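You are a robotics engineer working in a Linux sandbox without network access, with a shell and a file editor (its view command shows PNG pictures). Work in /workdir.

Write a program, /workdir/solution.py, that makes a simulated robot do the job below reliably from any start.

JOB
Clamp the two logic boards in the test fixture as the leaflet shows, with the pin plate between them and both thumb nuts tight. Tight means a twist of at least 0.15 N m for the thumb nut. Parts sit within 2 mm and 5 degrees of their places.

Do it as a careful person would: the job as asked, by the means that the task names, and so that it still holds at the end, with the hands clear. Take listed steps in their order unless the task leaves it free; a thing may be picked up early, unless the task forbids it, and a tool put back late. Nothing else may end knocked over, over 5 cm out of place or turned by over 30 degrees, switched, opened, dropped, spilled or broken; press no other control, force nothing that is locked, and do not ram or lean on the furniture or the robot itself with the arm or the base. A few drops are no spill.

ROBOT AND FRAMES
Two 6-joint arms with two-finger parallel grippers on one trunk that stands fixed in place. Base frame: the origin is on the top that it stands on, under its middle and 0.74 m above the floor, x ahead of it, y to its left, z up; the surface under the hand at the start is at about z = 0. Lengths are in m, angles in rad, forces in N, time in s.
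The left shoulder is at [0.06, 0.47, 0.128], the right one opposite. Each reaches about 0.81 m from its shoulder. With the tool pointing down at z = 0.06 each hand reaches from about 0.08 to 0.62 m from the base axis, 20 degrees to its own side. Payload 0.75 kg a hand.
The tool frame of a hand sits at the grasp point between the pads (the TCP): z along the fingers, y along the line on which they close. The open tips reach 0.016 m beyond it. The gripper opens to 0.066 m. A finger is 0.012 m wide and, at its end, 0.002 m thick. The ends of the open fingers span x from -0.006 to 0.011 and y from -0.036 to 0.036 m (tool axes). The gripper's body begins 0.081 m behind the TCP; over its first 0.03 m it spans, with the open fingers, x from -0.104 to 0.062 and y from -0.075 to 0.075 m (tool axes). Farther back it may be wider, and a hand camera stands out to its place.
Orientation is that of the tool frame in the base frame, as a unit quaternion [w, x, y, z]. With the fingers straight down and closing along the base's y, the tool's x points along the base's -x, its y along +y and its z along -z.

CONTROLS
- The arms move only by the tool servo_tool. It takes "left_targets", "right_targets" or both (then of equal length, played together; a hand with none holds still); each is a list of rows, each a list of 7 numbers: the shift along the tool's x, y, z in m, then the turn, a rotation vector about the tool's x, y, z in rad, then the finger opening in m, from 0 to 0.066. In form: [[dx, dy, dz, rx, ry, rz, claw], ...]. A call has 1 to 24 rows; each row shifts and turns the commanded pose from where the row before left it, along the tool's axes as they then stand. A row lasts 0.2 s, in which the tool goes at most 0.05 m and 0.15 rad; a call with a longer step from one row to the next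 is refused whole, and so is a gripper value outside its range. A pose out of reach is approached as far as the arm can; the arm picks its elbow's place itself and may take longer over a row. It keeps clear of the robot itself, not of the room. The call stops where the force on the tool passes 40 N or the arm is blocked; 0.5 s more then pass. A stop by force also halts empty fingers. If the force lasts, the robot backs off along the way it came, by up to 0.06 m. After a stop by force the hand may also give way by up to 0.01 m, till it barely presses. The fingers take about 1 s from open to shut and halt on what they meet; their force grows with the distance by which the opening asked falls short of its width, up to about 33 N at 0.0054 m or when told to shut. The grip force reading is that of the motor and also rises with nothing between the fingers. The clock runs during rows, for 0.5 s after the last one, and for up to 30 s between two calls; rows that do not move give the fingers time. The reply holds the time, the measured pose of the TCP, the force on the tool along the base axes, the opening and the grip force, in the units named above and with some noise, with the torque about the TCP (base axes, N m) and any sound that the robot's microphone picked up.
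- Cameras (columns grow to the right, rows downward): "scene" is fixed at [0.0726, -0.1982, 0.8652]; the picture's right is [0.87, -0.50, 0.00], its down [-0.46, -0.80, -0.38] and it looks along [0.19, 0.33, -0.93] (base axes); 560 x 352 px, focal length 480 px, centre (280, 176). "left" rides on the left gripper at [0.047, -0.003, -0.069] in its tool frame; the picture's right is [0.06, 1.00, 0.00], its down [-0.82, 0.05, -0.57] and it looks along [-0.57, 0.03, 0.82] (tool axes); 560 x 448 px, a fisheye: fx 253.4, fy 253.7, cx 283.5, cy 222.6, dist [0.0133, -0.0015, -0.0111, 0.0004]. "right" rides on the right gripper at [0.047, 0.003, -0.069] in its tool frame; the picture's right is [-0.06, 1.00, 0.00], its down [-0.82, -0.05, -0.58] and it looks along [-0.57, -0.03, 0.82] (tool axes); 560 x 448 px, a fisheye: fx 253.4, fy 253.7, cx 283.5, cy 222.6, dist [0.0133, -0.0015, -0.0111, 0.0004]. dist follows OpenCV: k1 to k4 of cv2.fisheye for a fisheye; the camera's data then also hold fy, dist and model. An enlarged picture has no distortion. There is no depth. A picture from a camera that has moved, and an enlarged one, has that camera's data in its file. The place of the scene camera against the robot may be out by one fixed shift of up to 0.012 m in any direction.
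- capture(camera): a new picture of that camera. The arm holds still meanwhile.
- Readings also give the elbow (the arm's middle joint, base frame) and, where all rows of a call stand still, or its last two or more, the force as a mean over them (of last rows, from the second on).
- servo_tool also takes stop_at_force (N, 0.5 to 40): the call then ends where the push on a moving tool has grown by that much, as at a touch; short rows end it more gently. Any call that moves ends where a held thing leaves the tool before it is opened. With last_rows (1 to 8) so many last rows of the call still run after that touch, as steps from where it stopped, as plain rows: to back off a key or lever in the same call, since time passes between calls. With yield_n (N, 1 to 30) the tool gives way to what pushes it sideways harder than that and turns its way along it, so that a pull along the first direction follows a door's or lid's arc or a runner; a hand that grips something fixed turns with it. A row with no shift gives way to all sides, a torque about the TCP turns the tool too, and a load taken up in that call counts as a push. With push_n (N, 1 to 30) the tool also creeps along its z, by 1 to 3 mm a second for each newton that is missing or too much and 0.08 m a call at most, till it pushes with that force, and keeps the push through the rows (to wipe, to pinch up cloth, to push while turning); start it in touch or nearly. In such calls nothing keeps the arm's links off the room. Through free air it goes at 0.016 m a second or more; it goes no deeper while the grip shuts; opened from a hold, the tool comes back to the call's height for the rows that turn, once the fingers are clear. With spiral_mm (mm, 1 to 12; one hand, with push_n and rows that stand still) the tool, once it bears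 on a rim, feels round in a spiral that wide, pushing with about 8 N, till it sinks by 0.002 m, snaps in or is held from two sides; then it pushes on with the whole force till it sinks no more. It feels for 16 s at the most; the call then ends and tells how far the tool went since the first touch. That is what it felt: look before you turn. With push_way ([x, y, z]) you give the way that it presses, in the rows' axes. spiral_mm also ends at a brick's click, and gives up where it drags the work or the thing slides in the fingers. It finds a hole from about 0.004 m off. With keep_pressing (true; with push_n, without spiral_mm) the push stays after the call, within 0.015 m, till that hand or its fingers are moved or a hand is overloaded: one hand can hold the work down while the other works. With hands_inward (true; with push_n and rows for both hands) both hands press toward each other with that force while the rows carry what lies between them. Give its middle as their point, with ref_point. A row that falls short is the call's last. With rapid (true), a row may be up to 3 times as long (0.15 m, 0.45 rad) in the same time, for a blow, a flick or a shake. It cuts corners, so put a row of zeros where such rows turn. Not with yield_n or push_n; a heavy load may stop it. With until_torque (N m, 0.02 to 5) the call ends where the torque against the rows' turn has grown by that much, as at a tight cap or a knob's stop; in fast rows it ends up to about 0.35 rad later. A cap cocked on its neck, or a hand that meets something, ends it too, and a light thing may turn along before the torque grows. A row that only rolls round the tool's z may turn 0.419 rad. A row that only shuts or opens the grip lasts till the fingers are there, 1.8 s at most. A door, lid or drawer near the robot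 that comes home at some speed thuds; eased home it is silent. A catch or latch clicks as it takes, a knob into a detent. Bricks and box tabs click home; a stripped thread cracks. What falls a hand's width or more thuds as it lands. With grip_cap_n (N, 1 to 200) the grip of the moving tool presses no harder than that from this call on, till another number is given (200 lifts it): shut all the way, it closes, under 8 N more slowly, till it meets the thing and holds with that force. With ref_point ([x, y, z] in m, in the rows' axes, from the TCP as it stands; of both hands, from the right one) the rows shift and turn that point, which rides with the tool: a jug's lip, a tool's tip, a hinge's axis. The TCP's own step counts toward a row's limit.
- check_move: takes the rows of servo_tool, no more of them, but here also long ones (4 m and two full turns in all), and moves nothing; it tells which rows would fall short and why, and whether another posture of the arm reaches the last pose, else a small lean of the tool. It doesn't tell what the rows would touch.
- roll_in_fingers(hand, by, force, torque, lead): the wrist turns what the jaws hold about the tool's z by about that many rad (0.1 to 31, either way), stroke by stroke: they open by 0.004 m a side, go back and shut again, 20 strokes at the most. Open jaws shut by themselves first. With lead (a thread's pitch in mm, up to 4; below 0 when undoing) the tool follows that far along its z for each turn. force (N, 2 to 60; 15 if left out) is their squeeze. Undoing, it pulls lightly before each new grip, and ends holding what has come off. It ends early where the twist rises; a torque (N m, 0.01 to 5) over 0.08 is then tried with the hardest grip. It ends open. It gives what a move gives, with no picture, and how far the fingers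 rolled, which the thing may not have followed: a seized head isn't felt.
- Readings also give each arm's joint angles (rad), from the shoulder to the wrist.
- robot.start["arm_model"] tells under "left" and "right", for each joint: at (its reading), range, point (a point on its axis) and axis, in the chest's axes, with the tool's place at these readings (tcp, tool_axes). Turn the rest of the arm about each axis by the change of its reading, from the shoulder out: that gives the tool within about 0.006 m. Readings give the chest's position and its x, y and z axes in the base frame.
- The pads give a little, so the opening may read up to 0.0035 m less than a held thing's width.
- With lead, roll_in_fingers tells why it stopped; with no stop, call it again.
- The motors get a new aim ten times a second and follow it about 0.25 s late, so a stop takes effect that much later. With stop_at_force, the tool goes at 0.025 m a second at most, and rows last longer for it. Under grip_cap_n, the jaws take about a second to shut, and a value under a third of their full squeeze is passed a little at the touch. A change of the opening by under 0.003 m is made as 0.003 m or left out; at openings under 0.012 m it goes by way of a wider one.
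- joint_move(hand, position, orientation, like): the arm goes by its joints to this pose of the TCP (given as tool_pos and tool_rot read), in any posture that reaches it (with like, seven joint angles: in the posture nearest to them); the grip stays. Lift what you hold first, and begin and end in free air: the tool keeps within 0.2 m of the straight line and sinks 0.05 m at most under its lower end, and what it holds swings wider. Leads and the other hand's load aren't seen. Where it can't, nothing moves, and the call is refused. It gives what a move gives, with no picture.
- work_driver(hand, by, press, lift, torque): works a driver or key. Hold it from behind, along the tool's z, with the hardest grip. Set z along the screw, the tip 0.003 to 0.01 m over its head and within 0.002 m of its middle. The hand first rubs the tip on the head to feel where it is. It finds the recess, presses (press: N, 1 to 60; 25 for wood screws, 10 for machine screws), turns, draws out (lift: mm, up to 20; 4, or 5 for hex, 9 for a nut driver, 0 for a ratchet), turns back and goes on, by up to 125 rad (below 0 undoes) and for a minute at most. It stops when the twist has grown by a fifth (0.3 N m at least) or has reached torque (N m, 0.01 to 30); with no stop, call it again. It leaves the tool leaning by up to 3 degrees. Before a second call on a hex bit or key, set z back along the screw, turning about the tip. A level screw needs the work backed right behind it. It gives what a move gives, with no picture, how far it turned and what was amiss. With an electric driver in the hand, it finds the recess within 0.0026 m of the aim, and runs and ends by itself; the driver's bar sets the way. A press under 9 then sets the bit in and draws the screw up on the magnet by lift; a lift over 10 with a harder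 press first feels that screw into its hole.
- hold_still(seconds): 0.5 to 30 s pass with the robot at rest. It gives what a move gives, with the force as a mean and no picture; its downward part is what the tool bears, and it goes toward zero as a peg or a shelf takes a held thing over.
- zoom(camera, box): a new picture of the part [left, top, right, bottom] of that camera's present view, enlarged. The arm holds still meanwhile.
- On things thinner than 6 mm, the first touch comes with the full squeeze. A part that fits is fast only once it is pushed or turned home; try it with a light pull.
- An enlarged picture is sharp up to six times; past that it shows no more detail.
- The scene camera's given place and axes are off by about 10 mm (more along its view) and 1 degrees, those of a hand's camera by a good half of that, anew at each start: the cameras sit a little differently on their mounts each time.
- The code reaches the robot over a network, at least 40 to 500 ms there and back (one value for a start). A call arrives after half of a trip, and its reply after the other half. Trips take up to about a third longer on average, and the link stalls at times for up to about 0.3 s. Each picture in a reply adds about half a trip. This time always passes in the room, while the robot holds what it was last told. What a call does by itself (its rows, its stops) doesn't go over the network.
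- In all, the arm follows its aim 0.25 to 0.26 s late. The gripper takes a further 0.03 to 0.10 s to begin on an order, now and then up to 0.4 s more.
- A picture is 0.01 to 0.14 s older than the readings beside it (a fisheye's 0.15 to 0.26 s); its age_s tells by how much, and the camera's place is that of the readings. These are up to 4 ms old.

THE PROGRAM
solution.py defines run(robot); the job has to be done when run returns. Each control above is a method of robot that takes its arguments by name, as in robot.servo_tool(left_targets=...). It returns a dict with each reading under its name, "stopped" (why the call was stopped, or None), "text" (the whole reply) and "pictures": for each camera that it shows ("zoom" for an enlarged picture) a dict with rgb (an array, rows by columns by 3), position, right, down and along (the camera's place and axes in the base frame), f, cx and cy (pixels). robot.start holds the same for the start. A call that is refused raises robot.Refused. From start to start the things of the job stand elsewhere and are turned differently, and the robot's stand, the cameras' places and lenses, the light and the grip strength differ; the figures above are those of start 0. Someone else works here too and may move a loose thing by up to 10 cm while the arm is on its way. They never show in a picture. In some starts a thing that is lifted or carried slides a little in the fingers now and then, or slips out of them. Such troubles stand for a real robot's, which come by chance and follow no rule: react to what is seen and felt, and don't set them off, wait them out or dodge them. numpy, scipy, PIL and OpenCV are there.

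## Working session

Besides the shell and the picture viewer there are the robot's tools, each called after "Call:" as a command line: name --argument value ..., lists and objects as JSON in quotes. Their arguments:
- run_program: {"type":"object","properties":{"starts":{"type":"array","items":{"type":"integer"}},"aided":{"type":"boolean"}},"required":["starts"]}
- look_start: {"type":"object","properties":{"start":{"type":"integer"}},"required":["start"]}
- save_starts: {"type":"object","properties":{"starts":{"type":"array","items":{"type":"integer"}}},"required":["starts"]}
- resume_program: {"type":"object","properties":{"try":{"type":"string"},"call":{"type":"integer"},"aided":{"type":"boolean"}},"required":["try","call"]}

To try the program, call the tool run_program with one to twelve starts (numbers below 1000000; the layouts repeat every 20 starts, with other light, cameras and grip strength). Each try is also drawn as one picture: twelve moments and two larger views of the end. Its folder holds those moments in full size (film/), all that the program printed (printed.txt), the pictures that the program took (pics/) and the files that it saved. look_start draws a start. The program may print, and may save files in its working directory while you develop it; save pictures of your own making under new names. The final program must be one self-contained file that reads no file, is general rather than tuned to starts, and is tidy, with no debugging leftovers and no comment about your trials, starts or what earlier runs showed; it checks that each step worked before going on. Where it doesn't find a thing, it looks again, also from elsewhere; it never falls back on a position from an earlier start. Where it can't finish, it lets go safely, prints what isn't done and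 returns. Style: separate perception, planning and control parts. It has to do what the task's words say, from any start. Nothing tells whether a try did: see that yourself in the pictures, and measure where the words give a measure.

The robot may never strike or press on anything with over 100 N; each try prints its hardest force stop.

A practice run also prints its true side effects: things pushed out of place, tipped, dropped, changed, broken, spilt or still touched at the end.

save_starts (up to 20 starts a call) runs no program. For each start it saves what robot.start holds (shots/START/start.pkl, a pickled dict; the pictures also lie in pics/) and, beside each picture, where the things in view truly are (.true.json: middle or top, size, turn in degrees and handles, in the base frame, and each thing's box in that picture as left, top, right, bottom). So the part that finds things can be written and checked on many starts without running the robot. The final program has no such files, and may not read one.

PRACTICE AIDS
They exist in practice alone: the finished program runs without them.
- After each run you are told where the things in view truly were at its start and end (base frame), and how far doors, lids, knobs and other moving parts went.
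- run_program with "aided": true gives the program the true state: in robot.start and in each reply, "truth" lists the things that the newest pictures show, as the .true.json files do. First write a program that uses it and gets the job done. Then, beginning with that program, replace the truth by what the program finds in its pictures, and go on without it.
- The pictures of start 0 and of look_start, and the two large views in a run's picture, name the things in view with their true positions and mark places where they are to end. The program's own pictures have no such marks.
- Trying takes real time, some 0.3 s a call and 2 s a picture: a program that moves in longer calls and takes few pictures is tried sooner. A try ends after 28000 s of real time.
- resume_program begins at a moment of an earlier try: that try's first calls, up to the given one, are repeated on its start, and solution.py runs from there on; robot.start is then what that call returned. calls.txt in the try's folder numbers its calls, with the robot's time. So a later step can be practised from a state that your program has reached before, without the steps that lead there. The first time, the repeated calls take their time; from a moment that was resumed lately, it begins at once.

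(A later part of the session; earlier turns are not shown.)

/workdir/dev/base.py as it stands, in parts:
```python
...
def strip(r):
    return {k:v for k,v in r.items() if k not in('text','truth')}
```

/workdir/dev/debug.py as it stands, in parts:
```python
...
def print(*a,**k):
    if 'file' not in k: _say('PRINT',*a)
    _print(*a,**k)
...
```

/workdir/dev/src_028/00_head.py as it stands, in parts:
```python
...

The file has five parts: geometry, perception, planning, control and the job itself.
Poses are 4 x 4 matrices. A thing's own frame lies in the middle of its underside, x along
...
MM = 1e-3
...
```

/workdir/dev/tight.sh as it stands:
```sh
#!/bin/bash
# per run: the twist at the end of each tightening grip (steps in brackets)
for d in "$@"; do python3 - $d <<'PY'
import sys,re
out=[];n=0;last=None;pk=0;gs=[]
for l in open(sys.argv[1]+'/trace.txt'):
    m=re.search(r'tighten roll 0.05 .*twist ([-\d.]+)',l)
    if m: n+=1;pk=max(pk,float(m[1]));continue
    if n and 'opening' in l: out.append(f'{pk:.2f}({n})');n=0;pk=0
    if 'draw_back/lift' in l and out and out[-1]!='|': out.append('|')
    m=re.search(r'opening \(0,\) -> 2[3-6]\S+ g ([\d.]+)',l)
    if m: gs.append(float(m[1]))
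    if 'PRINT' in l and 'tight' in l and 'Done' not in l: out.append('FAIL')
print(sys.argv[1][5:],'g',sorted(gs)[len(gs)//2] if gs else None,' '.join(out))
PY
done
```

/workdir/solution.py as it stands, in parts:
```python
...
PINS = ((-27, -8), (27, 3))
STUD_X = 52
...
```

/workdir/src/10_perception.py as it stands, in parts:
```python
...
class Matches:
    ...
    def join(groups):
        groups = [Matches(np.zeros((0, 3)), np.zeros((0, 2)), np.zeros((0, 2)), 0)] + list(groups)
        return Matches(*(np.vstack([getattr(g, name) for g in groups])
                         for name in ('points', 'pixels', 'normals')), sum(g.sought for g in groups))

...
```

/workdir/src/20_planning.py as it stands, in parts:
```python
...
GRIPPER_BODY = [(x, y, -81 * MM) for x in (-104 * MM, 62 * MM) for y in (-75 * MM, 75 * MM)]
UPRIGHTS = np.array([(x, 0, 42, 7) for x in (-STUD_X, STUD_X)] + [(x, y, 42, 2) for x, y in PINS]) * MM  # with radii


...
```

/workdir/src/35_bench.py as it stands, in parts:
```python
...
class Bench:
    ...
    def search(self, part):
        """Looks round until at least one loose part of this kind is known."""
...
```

```bash
cd /workdir && dev/tight.sh runs/033*; python3 - <<'EOF'
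import re
cur=[]
for l in open('/workdir/runs/033_start308/trace.txt'):
    m=re.search(r'(tighten|run_down)(\S*) roll ([-\d.]+) .*twist ([-\d.]+) pos \[(.*?)\] F \[(.*?)\] w ([\d.]+)',l)
    if m and 'regrip' not in m[2]:
        cur.append((m[1][0],float(m[3]),float(m[4]),[float(x) for x in m[5].split()],[float(x) for x in m[6].split()],float(m[7])))
    elif 'opening' in l and cur:
        import numpy as np
        print(cur[0][0],' '.join(f'{c[2]*100:.0f}' for c in cur[-14:]),'| dpos',np.round(np.subtract(cur[-1][3],cur[0][3]),1),'F',cur[-1][4],'w',cur[0][5],cur[-1][5]);cur=[]
    elif 'PRINT' in l: print(l.strip())
    m=re.search(r'opening \(0,\) -> (2[3-6]\S+) g +([\d.]+)',l)
EOF
grep -E "opening \(0,\)" runs/033_start308/trace.txt | tail -4
```

```text
033_start219 g 28.1 0.30(9) 0.29(9) | 0.26(6) 0.27(9) |
033_start305 g 33.0 0.26(1) 0.30(1) | 0.28(1) 0.31(1) |
033_start308 g 24.9 0.26(6) 0.29(6) | 0.08(14) 0.09(14) 0.05(14) 0.07(14) 0.09(14) FAIL 0.30(3) 0.30(2) |
033_start309 g 22.9 0.27(6) 0.27(6) | 0.28(8) 0.27(9) |
033_start311 g 26.1 0.28(10) 0.28(1) | 0.27(6) 0.31(7) |
033_start312 g 33.1 0.26(4) 0.27(3) | 0.27(5) 0.27(5) |
033_start314 g 28.0 0.30(7) 0.26(7) | 0.27(3) 0.28(4) |
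033_start318 g 20.9 0.26(11) 0.26(2) | 0.28(12) 0.24(5) 0.27(4) |
033_start326 g 21.9 0.29(5) 0.30(5) | 0.24(14) 0.27(2) 0.33(3) |
033_start340 g 26.1 0.29(5) 0.28(6) | 0.26(8) 0.26(1) |
033_start362 g 32.8 0.26(1) 0.31(1) | 0.26(2) 0.26(1) |
033_start375 g 30.2 0.31(7) 0.26(6) | 0.31(4) 0.27(3) |
r 2 2 0 4 | dpos [ 0.5 -0.3 -1. ] F [0.6, 0.5, 8.1] w 24.1 23.8
r 4 1 4 4 | dpos [ 0.1  0.3 -0.5] F [0.5, -1.3, 0.6] w 24.4 24.4
r 1 1 0 0 | dpos [ 0.2  0.  -0.6] F [1.0, -1.9, -0.2] w 24.4 24.4
r 2 1 4 4 1 3 3 3 4 5 3 2 -1 4 | dpos [-0.1  0.2 -0.7] F [-0.1, -2.5, -0.4] w 24.6 24.6
r 3 4 2 4 -0 4 3 4 2 3 3 4 3 3 | dpos [ 0.6  0.1 -0.8] F [-0.2, -1.1, 0.3] w 24.6 24.6
r 2 1 2 5 3 2 2 1 4 3 6 1 0 4 | dpos [ 0.   0.3 -0.7] F [-0.3, -1.6, 0.4] w 24.6 24.6
r 5 5 4 3 5 7 8 7 2 0 8 0 2 4 | dpos [-0.4  0.3 -0.6] F [-0.1, -1.9, 0.6] w 24.4 24.4
r 5 -2 3 4 1 11 10 | dpos [-0.1  0.   0. ] F [0.8, 0.1, 0.1] w 24.4 24.1
t 12 11 22 20 26 26 | dpos [ 0.  -0.2  0.1] F [-1.4, 1.0, -0.6] w 23.8 24.1
t 6 12 5 13 24 29 | dpos [ 0.  -0.1  0.1] F [-0.2, -2.2, 1.1] w 24.6 24.1
r 5 3 7 7 | dpos [-0.1  0.2 -1.1] F [0.0, 1.8, 5.4] w 24.4 24.4
r 8 6 3 3 | dpos [-0.6  0.4 -0.2] F [0.4, 0.7, -0.6] w 24.4 24.4
r 1 -0 -0 4 2 2 1 4 4 -0 4 8 5 4 | dpos [ 0.1 -0.1 -0.6] F [0.2, 1.2, -0.2] w 24.6 24.6
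r 8 6 7 0 8 5 7 2 3 2 6 2 2 5 | dpos [-1.1  0.5 -0.7] F [0.9, 0.5, -0.3] w 24.6 24.6
r 7 3 6 -1 9 2 6 1 5 1 3 2 7 4 | dpos [-0.6  0.  -0.5] F [0.5, 0.5, -0.1] w 24.4 24.4
r 7 13 5 12 6 11 8 9 11 10 | dpos [-0.4  3.9  0.8] F [0.5, 6.4, 1.0] w 24.1 23.8
t 6 5 4 6 5 8 2 3 0 4 2 4 2 3 | dpos [ 0.   0.1 -0.1] F [-0.1, 0.3, -0.2] w 23.8 23.8
t 3 2 2 3 2 -2 4 3 9 6 7 2 5 6 | dpos [-0.2  0.5 -0.3] F [0.8, 1.9, 0.7] w 24.4 24.4
t 1 3 1 3 4 0 4 4 3 2 5 1 4 1 | dpos [ 0.2 -0.4 -0.1] F [-1.2, -1.2, 0.5] w 24.6 24.6
t 6 4 3 5 4 3 5 4 7 4 7 4 4 3 | dpos [0.1 0.  0. ] F [-0.4, -2.4, 0.2] w 24.1 24.1
t 2 2 5 4 2 4 3 2 8 1 2 2 2 1 | dpos [-0.3  0.2  0. ] F [-1.1, -2.1, -0.5] w 24.4 24.4
PRINT thumb nut: it does not come tight
r 3 2 5 4 2 3 2 5 0 4 4 5 4 2 | dpos [ 0.1 -0.1 -0.4] F [-0.8, -0.9, 0.3] w 24.4 24.1
r 5 3 3 5 -0 8 2 1 3 21 13 | dpos [-0.4 -0.5 -0.3] F [0.9, -2.4, -0.6] w 23.8 23.8
t 25 24 30 | dpos [ 0.  -0.2  0. ] F [-0.3, -1.2, -0.2] w 24.1 24.1
t 13 30 | dpos [-0.1 -0.2  0.1] F [-1.1, -1.9, 0.8] w 24.1 24.1
PRINT Done: the boards are clamped and both thumb nuts are tight.
[629] l opening (0,) -> 24.4 g 24.8 F [ 0.5 -1.7 -1.8]
[654] l opening (0,) -> 24.1 g 24.2 F [-0.2  1.3  0.3]
[673] l opening (0,) -> 24.1 g 25.0 F [ 0.7 -1.4  0.5]
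[680] l opening (0,) -> 24.1 g 25.0 F [ 0.9 -1.7  0.2]
```

```bash
cd /workdir && python3 - <<'EOF'
def sub(path, old, new):
    s=open(path).read(); assert s.count(old)==1,(path,old,s.count(old)); open(path,'w').write(s.replace(old,new))
sub('src/20_planning.py','''UPRIGHTS = np.array([(x, 0, 42, 7) for x in (-STUD_X, STUD_X)] + [(x, y, 42, 2) for x, y in PINS]) * MM  # with radii
''','''# The studs and pins, each as a point on its axis and its radius.
UPRIGHTS = np.array([(x, 0, 42, 7) for x in (-STUD_X, STUD_X)] + [(x, y, 42, 2) for x, y in PINS]) * MM
''')
sub('src/00_head.py','''The file has five parts: geometry, perception, planning, control and the job itself.''','''The file has six parts: geometry, perception, planning, control, the bench and the job itself.''')
EOF
dev/build.sh && wc solution.py && awk 'length>120{print FILENAME": "FNR": "length}' solution.py; python3 -m pyflakes solution.py 2>&1 | head; python3 - <<'EOF'
import ast,re,collections
src=open('/workdir/solution.py').read();t=ast.parse(src)
names=set()
for n in ast.walk(t):
    if isinstance(n,(ast.FunctionDef,ast.ClassDef)): names.add(n.name)
for n in t.body:
    if isinstance(n,ast.Assign):
        for x in ast.walk(n.targets[0]):
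            if isinstance(x,ast.Name): names.add(x.id)
c=collections.Counter(re.findall(r'\w+',src))
print('unused:',[n for n in names if c[n]<2])
print([l for l in src.split('\n') if re.search(r'open\(|truth|pickle|import |print\(',l)])
EOF
grep -n "#" solution.py | grep -v -E "# (=|-){10}" | cut -c1-150
```

```text
 1598  9141 74152 solution.py
python3.13: No module named pyflakes
unused: []
['from dataclasses import dataclass', 'from itertools import product', 'import cv2', 'import numpy as np', 'from scipy.spatial.transform import Rotation', "            print(f'Gave up: {trouble}. Not done:', ', '.join(part.name for part in self.to_do))", "            print('Done: the boards are clamped and both thumb nuts are tight.')", "                print(f'{part.name}: {trouble}')", "                print(f'While clearing the hands: {trouble}')"]
19:# Geometry
91:# Perception: pictures, and fitting the edges of a known shape to them
167:# An edge is an array of samples, each a point, the edge's direction there and its outward
168:# direction. Shapes are drawn in mm.
296:    frame: np.ndarray       # the thing in the camera's frame
297:    support: int            # samples that lie on an edge
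332:# The fingers, which tell where a hand's camera really sits
335:TIP_REACH = 15.1 * MM       # from the TCP to the fingers' ends
336:TIP_MIDDLE = 3.9 * MM       # the middle of their ends along the tool's x
373:# The loose parts
423:    size: tuple             # length, width and height
424:    turns: int              # in how many ways round it looks the same; 0 for a round thing
425:    seat: float             # height of its underside in the fixture
426:    guide_top: float        # height of the tips of the pins or studs that take it
427:    ledge: float            # height of what lies under the fingers there
428:    grip_height: float      # height of the fingers' ends over its underside
541:# The fixture
666:# Planning: kinematics, paths and grips
766:TRAVEL_HEIGHT = 95 * MM     # of the TCP over the fixture's foot
767:STROKE = 2.6                # the wrist turns a nut from -STROKE to STROKE
768:MOST_LEAN = 20 * DEG        # of the gripper over the bench, so that its body clears the studs
771:# The studs and pins, each as a point on its axis and its radius.
841:    grip: np.ndarray        # the tool in the part's frame
842:    goal: np.ndarray        # the part's place in the fixture's frame, at height 0
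919:# Control: one arm with its gripper and its camera
925:CONTACT = 6.5       # N; more than the joints' friction shows of itself in the upward force
943:        self.sinking_force = 0.0        # the upward force reading while sinking through free air
1059:        self.mount = inverse(self.lens.given) @ self.reading      # the tool in the camera's frame
1152:# The bench: looking for things and keeping track of them
1156:# Places of the left hand, each with the angle by which it looks back toward the trunk.
1159:WORK_DEPTH = 0.14       # ahead of the fixture; beyond it, a drawing on the leaflet could pass for a part
1172:        self.loose = []         # things that lie about, in the map of the hand that saw them last
1173:        self.placed = []        # things that are in place, in the fixture's frame
1314:# The job
1318:TOUCH = 3.0             # N
1321:RUN_DOWN_TWIST = 0.10   # N m; a nut that resists this much has met the bar
1322:TIGHT_TWIST = 0.15      # N m
1323:AIMED_TWIST = 0.23      # N m
1330:        self.tried = []         # the plans that were begun for the present step
1331:        self.home = None        # where the part of this step last lay level
1332:        self.held = None        # its pose in the tool's frame while it is carried
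1385:    # Taking and placing
1488:        # From straight above, the bar would hide the fixture.
1533:    # The thumb nuts
```

Call:
run_program --starts '[1000,2003,3005,4007,5008,6010,7012,8014,9015,10016,11017,12019]'

```text
start 1000: the program ran to its end; ended at 737 s after 581 calls; force stops 0; side effects: none; picture: runs/034_start1000/film.png
truly, at the start (base frame, m): green logic board middle [0.235, 0.175, 0.016], turned -104.0 degrees; pin plate middle [0.222, -0.12, 0.017], turned -69.0 degrees; blue logic board middle [0.322, -0.125, 0.016], turned -12.0 degrees; pressure bar middle [0.32, 0.195, 0.018], turned -81.0 degrees; thumb nut middle [0.332, 0.069, 0.014], turned 100.0 degrees; thumb nut middle [0.35, -0.01, 0.014], turned 90.0 degrees; test fixture middle [0.255, 0.025, 0.035], turned -90.0 degrees; grey job board middle [0.28, 0.025, 0.007], turned -90.0 degrees; test fixture leaflet middle [0.529, 0.055, 0.133], turned -88.0 degrees; pen middle [0.606, -0.4, 0.075], turned 29.0 degrees
truly, at the end (base frame, m): green logic board middle [0.256, 0.025, 0.036], turned -90.0 degrees; pin plate middle [0.255, 0.025, 0.041], turned -90.0 degrees; blue logic board middle [0.255, 0.025, 0.045], turned -90.0 degrees; pressure bar middle [0.256, 0.026, 0.051], turned -90.0 degrees; thumb nut middle [0.256, 0.077, 0.063], turned -43.0 degrees; thumb nut middle [0.255, -0.027, 0.063], turned 124.0 degrees; pencil middle [0.603, -0.369, 0.089], turned -29.0 degrees; pen middle [0.606, -0.4, 0.075], turned 29.0 degrees; marker pen middle [0.633, -0.368, 0.072], turned 17.0 degrees; pen middle [0.629, -0.413, 0.075], turned 91.0 degrees; pen middle [0.655, -0.371, 0.075], turned -152.0 degrees; pencil middle [0.658, -0.4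, 0.089], turned 150.0 degrees; pen pot middle [0.631, -0.385, 0.049], turned -90.0 degrees; test fixture leaflet middle [0.529, 0.055, 0.133], turned -88.0 degrees; test fixture middle [0.255, 0.025, 0.035], turned -90.0 degrees; tissue box middle [0.6, 0.555, 0.085], turned -82.0 degrees
Done: the boards are clamped and both thumb nuts are tight.

start 2003: the program ran to its end; ended at 620 s after 451 calls; force stops 0; side effects: none; picture: runs/034_start2003/film.png
truly, at the start (base frame, m): green logic board middle [0.185, 0.125, 0.016], turned -104.0 degrees; pin plate middle [0.172, -0.17, 0.017], turned -69.0 degrees; blue logic board middle [0.272, -0.175, 0.016], turned -12.0 degrees; pressure bar middle [0.27, 0.145, 0.018], turned -81.0 degrees; thumb nut middle [0.31, -0.006, 0.014], turned 53.0 degrees; thumb nut middle [0.3, -0.06, 0.014], turned 90.0 degrees; test fixture leaflet middle [0.494, 0.008, 0.133], turned -84.0 degrees; test fixture middle [0.205, -0.025, 0.035], turned -90.0 degrees; grey job board middle [0.23, -0.025, 0.007], turned -90.0 degrees; marker pen middle [0.583, -0.418, 0.072], turned 17.0 degrees; pen middle [0.605, -0.421, 0.075], turned -152.0 degrees
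truly, at the end (base frame, m): pin plate middle [0.205, -0.025, 0.041], turned -90.0 degrees; blue logic board middle [0.205, -0.025, 0.045], turned -90.0 degrees; pressure bar middle [0.241, 0.166, 0.01], turned -81.0 degrees; thumb nut middle [0.31, -0.006, 0.014], turned 53.0 degrees; thumb nut middle [0.3, -0.06, 0.014], turned 90.0 degrees; pencil middle [0.553, -0.419, 0.089], turned -29.0 degrees; pen middle [0.556, -0.45, 0.075], turned 29.0 degrees; marker pen middle [0.583, -0.418, 0.072], turned 17.0 degrees; pen middle [0.579, -0.463, 0.075], turned 91.0 degrees; pen middle [0.605, -0.421, 0.075], turned -152.0 degrees; tissue box middle [0.55, 0.505, 0.085], turned -82.0 degrees; pencil middle [0.608, -0.45, 0.089], turned 150.0 degrees; pen pot middle [0.581, -0.435, 0.049], turned -90.0 degrees; duct tape middle [0.55, -0.56, 0.024], turned -90.0 degrees; test fixture leaflet middle [0.494, 0.008, 0.133], turned -84.0 degrees; test fixture middle [0.205, -0.025, 0.035], turned -90.0 degrees
pressure bar: the left arm stopped in row 7 (left hand): the held thing left the tool; the commanded pose is now the measured one
pressure bar: lost sight of the pressure bar
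pressure bar: there was no room for the fingers
pressure bar: there was no room for the fingers
pressure bar: there was no room for the fingers
pressure bar: there was no room for the fingers
pressure bar: there was no room for the fingers
pressure bar: there was no room for the fingers
pressure bar: there was no room for the fingers
pressure bar: there was no room for the fingers
pressure bar: there was no room for the fingers
pressure bar: there was no room for the fingers
Gave up: the pressure bar would not go on. Not done: pressure bar, thumb nut, thumb nut

start 3005: the program ran to its end; ended at 674 s after 530 calls; force stops 0; side effects: none; picture: runs/034_start3005/film.png
truly, at the start (base frame, m): green logic board middle [0.185, 0.175, 0.016], turned -104.0 degrees; pin plate middle [0.172, -0.12, 0.017], turned -69.0 degrees; blue logic board middle [0.272, -0.125, 0.016], turned -12.0 degrees; pressure bar middle [0.27, 0.195, 0.018], turned -81.0 degrees; thumb nut middle [0.3, 0.06, 0.014], turned 90.0 degrees; thumb nut middle [0.316, -0.035, 0.014], turned 50.0 degrees; test fixture leaflet middle [0.504, 0.011, 0.133], turned -89.0 degrees; test fixture middle [0.205, 0.025, 0.035], turned -90.0 degrees; grey job board middle [0.23, 0.025, 0.007], turned -90.0 degrees; pencil middle [0.553, -0.369, 0.089], turned -29.0 degrees; pen middle [0.556, -0.4, 0.075], turned 29.0 degrees; marker pen middle [0.583, -0.368, 0.072], turned 17.0 degrees; pen middle [0.605, -0.371, 0.075], turned -152.0 degrees; pen pot middle [0.581, -0.384, 0.049], turned -90.0 degrees; pen middle [0.58, -0.412, 0.075], turned 91.0 degrees; pencil middle [0.608, -0.4, 0.089], turned 150.0 degrees
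truly, at the end (base frame, m): green logic board middle [0.205, 0.025, 0.036], turned -90.0 degrees; pin plate middle [0.205, 0.025, 0.041], turned -90.0 degrees; blue logic board middle [0.205, 0.025, 0.045], turned -90.0 degrees; pressure bar middle [0.205, 0.025, 0.051], turned -90.0 degrees; thumb nut middle [0.205, 0.077, 0.063], turned -114.0 degrees; thumb nut middle [0.205, -0.027, 0.063], turned 93.0 degrees; pencil middle [0.553, -0.369, 0.089], turned -29.0 degrees; pen middle [0.556, -0.4, 0.075], turned 29.0 degrees; marker pen middle [0.583, -0.368, 0.072], turned 17.0 degrees; pen middle [0.58, -0.412, 0.075], turned 91.0 degrees; pen middle [0.605, -0.371, 0.075], turned -152.0 degrees; pencil middle [0.608, -0.4, 0.089], turned 150.0 degrees; pen pot middle [0.581, -0.384, 0.049], turned -90.0 degrees; tissue box middle [0.55, 0.555, 0.085], turned -82.0 degrees; duct tape middle [0.55, -0.51, 0.024], turned -90.0 degrees; test fixture leaflet middle [0.504, 0.011, 0.133], turned -89.0 degrees
Done: the boards are clamped and both thumb nuts are tight.

start 4007: the program ran to its end; ended at 834 s after 604 calls; force stops 0; side effects: none; picture: runs/034_start4007/film.png
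truly, at the start (base frame, m): green logic board middle [0.185, 0.125, 0.016], turned -104.0 degrees; pin plate middle [0.172, -0.17, 0.017], turned -69.0 degrees; blue logic board middle [0.272, -0.175, 0.016], turned -12.0 degrees; pressure bar middle [0.27, 0.145, 0.018], turned -81.0 degrees; thumb nut middle [0.302, -0.009, 0.014], turned -120.0 degrees; thumb nut middle [0.315, -0.07, 0.014], turned 28.0 degrees; test fixture leaflet middle [0.476, 0.039, 0.133], turned -93.0 degrees; test fixture middle [0.205, -0.025, 0.035], turned -90.0 degrees; grey job board middle [0.23, -0.025, 0.007], turned -90.0 degrees; pencil middle [0.553, -0.419, 0.089], turned -29.0 degrees; pen middle [0.556, -0.45, 0.075], turned 29.0 degrees; pen pot middle [0.581, -0.435, 0.049], turned -90.0 degrees; pen middle [0.579, -0.463, 0.075], turned 91.0 degrees
truly, at the end (base frame, m): pin plate middle [0.205, -0.025, 0.041], turned -90.0 degrees; blue logic board middle [0.205, -0.025, 0.045], turned -90.0 degrees; pressure bar middle [0.204, -0.025, 0.051], turned -90.0 degrees; thumb nut middle [0.204, -0.078, 0.063], turned -45.0 degrees; thumb nut middle [0.205, 0.026, 0.063], turned 62.0 degrees; pencil middle [0.553, -0.419, 0.089], turned -29.0 degrees; pen middle [0.556, -0.45, 0.075], turned 29.0 degrees; marker pen middle [0.583, -0.418, 0.072], turned 17.0 degrees; pen middle [0.579, -0.463, 0.075], turned 91.0 degrees; pen middle [0.605, -0.421, 0.075], turned -152.0 degrees; tissue box middle [0.55, 0.505, 0.085], turned -82.0 degrees; pencil middle [0.608, -0.45, 0.089], turned 150.0 degrees; pen pot middle [0.581, -0.435, 0.049], turned -90.0 degrees; test fixture leaflet middle [0.476, 0.039, 0.133], turned -93.0 degrees; duct tape middle [0.55, -0.56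, 0.024], turned -90.0 degrees; test fixture middle [0.205, -0.026, 0.035], turned -91.0 degrees
blue logic board: the right arm stopped in row 7 (right hand): the held thing left the tool; the commanded pose is now the measured one
pressure bar: the left arm stopped in row 7 (left hand): the held thing left the tool; the commanded pose is now the measured one
Done: the boards are clamped and both thumb nuts are tight.

start 5008: the program ran to its end; ended at 655 s after 564 calls; force stops 0; side effects: none; picture: runs/034_start5008/film.png
truly, at the start (base frame, m): green logic board middle [0.135, 0.175, 0.016], turned -104.0 degrees; pin plate middle [0.122, -0.12, 0.017], turned -69.0 degrees; blue logic board middle [0.222, -0.125, 0.016], turned -12.0 degrees; pressure bar middle [0.22, 0.195, 0.018], turned -81.0 degrees; thumb nut middle [0.243, 0.035, 0.014], turned 22.0 degrees; thumb nut middle [0.25, -0.01, 0.014], turned 90.0 degrees; test fixture leaflet middle [0.457, 0.004, 0.133], turned -96.0 degrees; grey job board middle [0.18, 0.025, 0.007], turned -90.0 degrees; test fixture middle [0.155, 0.025, 0.035], turned -90.0 degrees; pencil middle [0.503, -0.369, 0.089], turned -29.0 degrees; marker pen middle [0.533, -0.368, 0.072], turned 17.0 degrees; pen middle [0.506, -0.4, 0.075], turned 29.0 degrees; pen middle [0.555, -0.371, 0.075], turned -152.0 degrees; pen pot middle [0.531, -0.384, 0.049], turned -90.0 degrees; pen middle [0.53, -0.412, 0.075], turned 91.0 degrees; pencil middle [0.558, -0.4, 0.089], turned 150.0 degrees
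truly, at the end (base frame, m): green logic board middle [0.155, 0.025, 0.036], turned -90.0 degrees; pin plate middle [0.155, 0.025, 0.041], turned -90.0 degrees; blue logic board middle [0.155, 0.025, 0.045], turned -90.0 degrees; pressure bar middle [0.155, 0.025, 0.051], turned -90.0 degrees; thumb nut middle [0.155, 0.077, 0.063], turned 162.0 degrees; thumb nut middle [0.154, -0.027, 0.063], turned 139.0 degrees; pencil middle [0.503, -0.369, 0.089], turned -29.0 degrees; pen middle [0.506, -0.4, 0.075], turned 29.0 degrees; marker pen middle [0.533, -0.368, 0.072], turned 17.0 degrees; pen middle [0.53, -0.412, 0.075], turned 91.0 degrees; pen middle [0.555, -0.371, 0.075], turned -152.0 degrees; pencil middle [0.558, -0.4, 0.089], turned 150.0 degrees; pen pot middle [0.531, -0.384, 0.049], turned -90.0 degrees; duct tape middle [0.5, -0.51, 0.024], turned -90.0 degrees; tissue box middle [0.5, 0.555, 0.085], turned -82.0 degrees; test fixture leaflet middle [0.457, 0.004, 0.133], turned -96.0 degrees
Done: the boards are clamped and both thumb nuts are tight.

start 6010: the program ran to its end; ended at 857 s after 589 calls; force stops 0; side effects: none; picture: runs/034_start6010/film.png
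truly, at the start (base frame, m): green logic board middle [0.135, 0.125, 0.016], turned -104.0 degrees; pin plate middle [0.122, -0.17, 0.017], turned -69.0 degrees; blue logic board middle [0.222, -0.175, 0.016], turned -12.0 degrees; pressure bar middle [0.22, 0.145, 0.018], turned -81.0 degrees; thumb nut middle [0.25, 0.01, 0.014], turned 90.0 degrees; thumb nut middle [0.246, -0.078, 0.014], turned -125.0 degrees; test fixture leaflet middle [0.438, -0.018, 0.133], turned -86.0 degrees; grey job board middle [0.18, -0.025, 0.007], turned -90.0 degrees; test fixture middle [0.155, -0.025, 0.035], turned -90.0 degrees; pencil middle [0.503, -0.419, 0.089], turned -29.0 degrees; marker pen middle [0.533, -0.418, 0.072], turned 17.0 degrees; pen middle [0.506, -0.45, 0.075], turned 29.0 degrees; pen middle [0.555, -0.421, 0.075], turned -152.0 degrees; pen pot middle [0.531, -0.434, 0.049], turned -90.0 degrees; pen middle [0.53, -0.462, 0.075], turned 91.0 degrees; pencil middle [0.558, -0.45, 0.089], turned 150.0 degrees
truly, at the end (base frame, m): green logic board middle [0.155, -0.025, 0.036], turned -91.0 degrees; pin plate middle [0.155, -0.026, 0.041], turned -90.0 degrees; blue logic board middle [0.155, -0.026, 0.045], turned -90.0 degrees; pressure bar middle [0.155, -0.025, 0.051], turned -90.0 degrees; thumb nut middle [0.155, 0.026, 0.063], turned 166.0 degrees; thumb nut middle [0.155, -0.078, 0.063], turned -74.0 degrees; pencil middle [0.503, -0.419, 0.089], turned -29.0 degrees; pen middle [0.506, -0.45, 0.075], turned 29.0 degrees; pen middle [0.555, -0.421, 0.075], turned -152.0 degrees; tissue box middle [0.5, 0.505, 0.085], turned -82.0 degrees; pen pot middle [0.531, -0.434, 0.049], turned -90.0 degrees; duct tape middle [0.5, -0.56, 0.024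], turned -90.0 degrees; test fixture leaflet middle [0.438, -0.018, 0.133], turned -86.0 degrees; grey job board middle [0.18, -0.025, 0.007], turned -90.0 degrees; test fixture middle [0.155, -0.026, 0.035], turned -90.0 degrees
Done: the boards are clamped and both thumb nuts are tight.

start 7012: the program ran to its end; ended at 631 s after 552 calls; force stops 0; side effects: none; picture: runs/034_start7012/film.png
truly, at the start (base frame, m): green logic board middle [0.185, 0.125, 0.016], turned -104.0 degrees; pin plate middle [0.172, -0.17, 0.017], turned -69.0 degrees; blue logic board middle [0.272, -0.175, 0.016], turned -12.0 degrees; pressure bar middle [0.27, 0.145, 0.018], turned -81.0 degrees; thumb nut middle [0.29, 0.021, 0.014], turned -92.0 degrees; thumb nut middle [0.3, -0.06, 0.014], turned 90.0 degrees; test fixture leaflet middle [0.483, -0.114, 0.133], turned -87.0 degrees; test fixture middle [0.205, -0.025, 0.035], turned -90.0 degrees; grey job board middle [0.23, -0.025, 0.007], turned -90.0 degrees; pencil middle [0.553, -0.419, 0.089], turned -29.0 degrees; pen middle [0.556, -0.45, 0.075], turned 29.0 degrees; marker pen middle [0.583, -0.418, 0.072], turned 17.0 degrees; pen pot middle [0.581, -0.435, 0.049], turned -90.0 degrees; pen middle [0.579, -0.463, 0.075], turned 91.0 degrees
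truly, at the end (base frame, m): green logic board middle [0.205, -0.025, 0.036], turned -90.0 degrees; pin plate middle [0.205, -0.026, 0.041], turned -90.0 degrees; blue logic board middle [0.205, -0.025, 0.045], turned -90.0 degrees; pressure bar middle [0.205, -0.025, 0.051], turned -90.0 degrees; thumb nut middle [0.205, 0.027, 0.063], turned 115.0 degrees; thumb nut middle [0.205, -0.077, 0.063], turned 122.0 degrees; pencil middle [0.553, -0.419, 0.089], turned -29.0 degrees; pen middle [0.556, -0.45, 0.075], turned 29.0 degrees; test fixture leaflet middle [0.483, -0.114, 0.133], turned -87.0 degrees; marker pen middle [0.583, -0.418, 0.072], turned 17.0 degrees; tissue box middle [0.55, 0.505, 0.085], turned -82.0 degrees; pen middle [0.605, -0.421, 0.075], turned -152.0 degrees; pencil middle [0.608, -0.45, 0.089], turned 150.0 degrees; pen pot middle [0.581, -0.435, 0.049], turned -90.0 degrees; duct tape middle [0.55, -0.56, 0.024], turned -90.0 degrees; test fixture middle [0.205, -0.025, 0.035], turned -90.0 degrees
Done: the boards are clamped and both thumb nuts are tight.

start 8014: the program ran to its end; ended at 661 s after 591 calls; force stops 0; side effects: none; picture: runs/034_start8014/film.png
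truly, at the start (base frame, m): green logic board middle [0.285, 0.175, 0.016], turned -104.0 degrees; pin plate middle [0.272, -0.12, 0.017], turned -69.0 degrees; blue logic board middle [0.372, -0.125, 0.016], turned -12.0 degrees; pressure bar middle [0.37, 0.195, 0.018], turned -81.0 degrees; thumb nut middle [0.388, 0.051, 0.014], turned 22.0 degrees; thumb nut middle [0.4, -0.01, 0.014], turned 90.0 degrees; test fixture middle [0.305, 0.025, 0.035], turned -90.0 degrees; grey job board middle [0.33, 0.025, 0.007], turned -90.0 degrees; test fixture leaflet middle [0.6, -0.025, 0.133], turned -87.0 degrees; pencil middle [0.653, -0.369, 0.089], turned -29.0 degrees; pen middle [0.656, -0.4, 0.075], turned 29.0 degrees
truly, at the end (base frame, m): green logic board middle [0.304, 0.025, 0.036], turned -91.0 degrees; pin plate middle [0.303, 0.024, 0.041], turned -91.0 degrees; blue logic board middle [0.304, 0.024, 0.045], turned -91.0 degrees; pressure bar middle [0.304, 0.025, 0.051], turned -91.0 degrees; thumb nut middle [0.305, 0.077, 0.063], turned -154.0 degrees; thumb nut middle [0.303, -0.027, 0.063], turned 123.0 degrees; pencil middle [0.653, -0.369, 0.089], turned -29.0 degrees; pen middle [0.656, -0.4, 0.075], turned 29.0 degrees; test fixture middle [0.304, 0.025, 0.035], turned -91.0 degrees; grey job board middle [0.33, 0.025, 0.007], turned -90.0 degrees; pen middle [0.679, -0.413, 0.075], turned 91.0 degrees; marker pen middle [0.683, -0.368, 0.072], turned 17.0 degrees; pen pot middle [0.681, -0.385, 0.049], turned -90.0 degrees; pen middle [0.705, -0.371, 0.075], turned -152.0 degrees; pencil middle [0.708, -0.4, 0.089], turned 150.0 degrees; duct tape middle [0.65, -0.51, 0.024], turned -90.0 degrees
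Done: the boards are clamped and both thumb nuts are tight.

start 9015: the program ran to its end; ended at 810 s after 525 calls; force stops 0; side effects: none; picture: runs/034_start9015/film.png
truly, at the start (base frame, m): green logic board middle [0.185, 0.225, 0.016], turned -104.0 degrees; pin plate middle [0.172, -0.07, 0.017], turned -69.0 degrees; blue logic board middle [0.272, -0.075, 0.016], turned -12.0 degrees; pressure bar middle [0.27, 0.245, 0.018], turned -81.0 degrees; thumb nut middle [0.3, 0.11, 0.014], turned 90.0 degrees; thumb nut middle [0.286, 0.017, 0.014], turned -123.0 degrees; test fixture middle [0.205, 0.075, 0.035], turned -90.0 degrees; test fixture leaflet middle [0.492, 0.048, 0.133], turned -96.0 degrees; grey job board middle [0.23, 0.075, 0.007], turned -90.0 degrees; tissue box middle [0.55, 0.605, 0.085], turned -82.0 degrees; pencil middle [0.553, -0.319, 0.089], turned -29.0 degrees; pen middle [0.556, -0.35, 0.075], turned 29.0 degrees
truly, at the end (base frame, m): green logic board middle [0.204, 0.076, 0.036], turned -90.0 degrees; pin plate middle [0.204, 0.075, 0.041], turned -91.0 degrees; blue logic board middle [0.205, 0.075, 0.045], turned -91.0 degrees; pressure bar middle [0.205, 0.075, 0.051], turned -91.0 degrees; thumb nut middle [0.205, 0.127, 0.063], turned -56.0 degrees; thumb nut middle [0.204, 0.023, 0.063], turned 95.0 degrees; pencil middle [0.553, -0.319, 0.089], turned -29.0 degrees; pen middle [0.556, -0.35, 0.075], turned 29.0 degrees; pen middle [0.579, -0.363, 0.075], turned 91.0 degrees; marker pen middle [0.583, -0.318, 0.072], turned 17.0 degrees; pencil middle [0.608, -0.35, 0.089], turned 150.0 degrees; pen middle [0.605, -0.321, 0.075], turned -152.0 degrees; pen pot middle [0.581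, -0.335, 0.049], turned -90.0 degrees; duct tape middle [0.55, -0.46, 0.024], turned -90.0 degrees; test fixture leaflet middle [0.492, 0.048, 0.133], turned -96.0 degrees; test fixture middle [0.205, 0.075, 0.035], turned -91.0 degrees
Done: the boards are clamped and both thumb nuts are tight.

start 10016: the program ran to its end; ended at 735 s after 566 calls; force stops 0; side effects: none; picture: runs/034_start10016/film.png
truly, at the start (base frame, m): green logic board middle [0.185, 0.125, 0.016], turned -104.0 degrees; pin plate middle [0.172, -0.17, 0.017], turned -69.0 degrees; blue logic board middle [0.272, -0.175, 0.016], turned -12.0 degrees; pressure bar middle [0.27, 0.145, 0.018], turned -81.0 degrees; thumb nut middle [0.3, 0.01, 0.014], turned 90.0 degrees; thumb nut middle [0.3, -0.06, 0.014], turned 90.0 degrees; test fixture leaflet middle [0.494, 0.07, 0.133], turned -87.0 degrees; grey job board middle [0.23, -0.025, 0.007], turned -90.0 degrees; test fixture middle [0.205, -0.025, 0.035], turned -90.0 degrees; pen pot middle [0.581, -0.435, 0.049], turned -90.0 degrees; duct tape middle [0.55, -0.56, 0.024], turned -90.0 degrees
truly, at the end (base frame, m): pin plate middle [0.205, -0.027, 0.041], turned -91.0 degrees; blue logic board middle [0.205, -0.027, 0.045], turned -91.0 degrees; pressure bar middle [0.205, -0.026, 0.051], turned -91.0 degrees; thumb nut middle [0.205, 0.025, 0.063], turned -103.0 degrees; thumb nut middle [0.204, -0.079, 0.063], turned -167.0 degrees; pencil middle [0.553, -0.419, 0.089], turned -29.0 degrees; marker pen middle [0.583, -0.418, 0.072], turned 17.0 degrees; pen middle [0.605, -0.421, 0.075], turned -152.0 degrees; tissue box middle [0.55, 0.505, 0.085], turned -82.0 degrees; pencil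 middle [0.608, -0.45, 0.089], turned 150.0 degrees; pen pot middle [0.581, -0.435, 0.049], turned -90.0 degrees; test fixture leaflet middle [0.494, 0.07, 0.133], turned -87.0 degrees; duct tape middle [0.55, -0.56, 0.024], turned -90.0 degrees; test fixture middle [0.205, -0.027, 0.035], turned -91.0 degrees; grey job board middle [0.23, -0.026, 0.007], turned -90.0 degrees
thumb nut: lost sight of the thumb nut
Done: the boards are clamped and both thumb nuts are tight.

start 11017: the program ran to its end; ended at 844 s after 590 calls; force stops 0; side effects: none; picture: runs/034_start11017/film.png
truly, at the start (base frame, m): green logic board middle [0.235, 0.175, 0.016], turned -104.0 degrees; pin plate middle [0.222, -0.12, 0.017], turned -69.0 degrees; blue logic board middle [0.322, -0.125, 0.016], turned -12.0 degrees; pressure bar middle [0.32, 0.195, 0.018], turned -81.0 degrees; thumb nut middle [0.35, 0.06, 0.014], turned 90.0 degrees; thumb nut middle [0.337, -0.025, 0.014], turned 129.0 degrees; test fixture middle [0.255, 0.025, 0.035], turned -90.0 degrees; test fixture leaflet middle [0.543, -0.014, 0.133], turned -84.0 degrees; grey job board middle [0.28, 0.025, 0.007], turned -90.0 degrees; pencil middle [0.603, -0.369, 0.089], turned -29.0 degrees; marker pen middle [0.633, -0.368, 0.072], turned 17.0 degrees; pen middle [0.606, -0.4, 0.075], turned 29.0 degrees
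truly, at the end (base frame, m): green logic board middle [0.255, 0.025, 0.036], turned -90.0 degrees; pin plate middle [0.255, 0.025, 0.041], turned -90.0 degrees; blue logic board middle [0.255, 0.025, 0.045], turned -90.0 degrees; pressure bar middle [0.255, 0.025, 0.051], turned -90.0 degrees; thumb nut middle [0.255, 0.077, 0.063], turned -41.0 degrees; thumb nut middle [0.255, -0.027, 0.063], turned 174.0 degrees; pencil middle [0.603, -0.369, 0.089], turned -29.0 degrees; pen middle [0.606, -0.4, 0.075], turned 29.0 degrees; pen middle [0.63, -0.412, 0.075], turned 91.0 degrees; marker pen middle [0.633, -0.368, 0.072], turned 17.0 degrees; pen middle [0.655, -0.371, 0.075], turned -152.0 degrees; pencil middle [0.658, -0.4, 0.089], turned 150.0 degrees; pen pot middle [0.631, -0.384, 0.049], turned -90.0 degrees; duct tape middle [0.6, -0.51, 0.024], turned -90.0 degrees; test fixture middle [0.255, 0.025, 0.035], turned -90.0 degrees; tissue box middle [0.6, 0.555, 0.085], turned -82.0 degrees
blue logic board: the right arm stopped in row 6 (right hand): the held thing left the tool; the commanded pose is now the measured one
Done: the boards are clamped and both thumb nuts are tight.

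start 12019: the program ran to its end; ended at 663 s after 584 calls; force stops 0; side effects: none; picture: runs/034_start12019/film.png
truly, at the start (base frame, m): green logic board middle [0.185, 0.125, 0.016], turned -104.0 degrees; pin plate middle [0.172, -0.17, 0.017], turned -69.0 degrees; blue logic board middle [0.272, -0.175, 0.016], turned -12.0 degrees; pressure bar middle [0.27, 0.145, 0.018], turned -81.0 degrees; thumb nut middle [0.292, 0.036, 0.014], turned -130.0 degrees; thumb nut middle [0.286, -0.088, 0.014], turned -161.0 degrees; test fixture leaflet middle [0.488, -0.088, 0.133], turned -89.0 degrees; test fixture middle [0.205, -0.025, 0.035], turned -90.0 degrees; grey job board middle [0.23, -0.025, 0.007], turned -90.0 degrees; pencil middle [0.553, -0.419, 0.089], turned -29.0 degrees; pen middle [0.556, -0.45, 0.075], turned 29.0 degrees; marker pen middle [0.583, -0.418, 0.072], turned 17.0 degrees; pen pot middle [0.581, -0.434, 0.049], turned -90.0 degrees
truly, at the end (base frame, m): green logic board middle [0.205, -0.026, 0.036], turned -90.0 degrees; pin plate middle [0.205, -0.026, 0.041], turned -91.0 degrees; blue logic board middle [0.204, -0.026, 0.045], turned -91.0 degrees; pressure bar middle [0.204, -0.026, 0.051], turned -90.0 degrees; thumb nut middle [0.205, 0.026, 0.063], turned 75.0 degrees; thumb nut middle [0.204, -0.078, 0.063], turned -87.0 degrees; pencil middle [0.553, -0.419, 0.089], turned -29.0 degrees; pen middle [0.556, -0.45, 0.075], turned 29.0 degrees; marker pen middle [0.583, -0.418, 0.072], turned 17.0 degrees; test fixture leaflet middle [0.488, -0.088, 0.133], turned -89.0 degrees; pen middle [0.58, -0.462, 0.075], turned 91.0 degrees; tissue box middle [0.55, 0.505, 0.085], turned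 -82.0 degrees; pen middle [0.605, -0.421, 0.075], turned -152.0 degrees; pencil middle [0.608, -0.45, 0.089], turned 150.0 degrees; pen pot middle [0.581, -0.434, 0.049], turned -90.0 degrees; duct tape middle [0.55, -0.56, 0.024], turned -90.0 degrees
Done: the boards are clamped and both thumb nuts are tight.
```

```bash
cd /workdir; ls runs | tail -15; ls runs/034_start2003 runs/034_start2003/pics | head -80; cat runs/034_start2003/printed.txt
```

```text
033_start340
033_start362
033_start375
034_start1000
034_start10016
034_start11017
034_start12019
034_start2003
034_start3005
034_start4007
034_start5008
034_start6010
034_start7012
034_start8014
034_start9015
runs/034_start2003:
calls.txt
film
film.png
pics
printed.txt
solution.py

runs/034_start2003/pics:
000_left.json
000_left.png
000_right.json
000_right.png
000_scene.json
000_scene.png
005_right.json
005_right.png
006_zoom.json
006_zoom.png
007_zoom.json
007_zoom.png
008_zoom.json
008_zoom.png
009_zoom.json
009_zoom.png
010_zoom.json
010_zoom.png
011_zoom.json
011_zoom.png
012_zoom.json
012_zoom.png
013_zoom.json
013_zoom.png
016_zoom.json
016_zoom.png
021_left.json
021_left.png
022_zoom.json
022_zoom.png
023_zoom.json
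023_zoom.png
026_zoom.json
026_zoom.png
028_zoom.json
028_zoom.png
032_zoom.json
032_zoom.png
042_zoom.json
042_zoom.png
047_zoom.json
047_zoom.png
048_zoom.json
048_zoom.png
054_zoom.json
054_zoom.png
055_zoom.json
055_zoom.png
058_zoom.json
058_zoom.png
059_zoom.json
059_zoom.png
061_zoom.json
061_zoom.png
062_zoom.json
062_zoom.png
064_zoom.json
064_zoom.png
065_zoom.json
065_zoom.png
067_zoom.json
067_zoom.png
068_zoom.json
068_zoom.png
073_zoom.json
073_zoom.png
074_zoom.json
074_zoom.png
081_zoom.json
081_zoom.png
083_zoom.json
pressure bar: the left arm stopped in row 7 (left hand): the held thing left the tool; the commanded pose is now the measured one
pressure bar: lost sight of the pressure bar
pressure bar: there was no room for the fingers
pressure bar: there was no room for the fingers
pressure bar: there was no room for the fingers
pressure bar: there was no room for the fingers
pressure bar: there was no room for the fingers
pressure bar: there was no room for the fingers
pressure bar: there was no room for the fingers
pressure bar: there was no room for the fingers
pressure bar: there was no room for the fingers
pressure bar: there was no room for the fingers
Gave up: the pressure bar would not go on. Not done: pressure bar, thumb nut, thumb nut
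```

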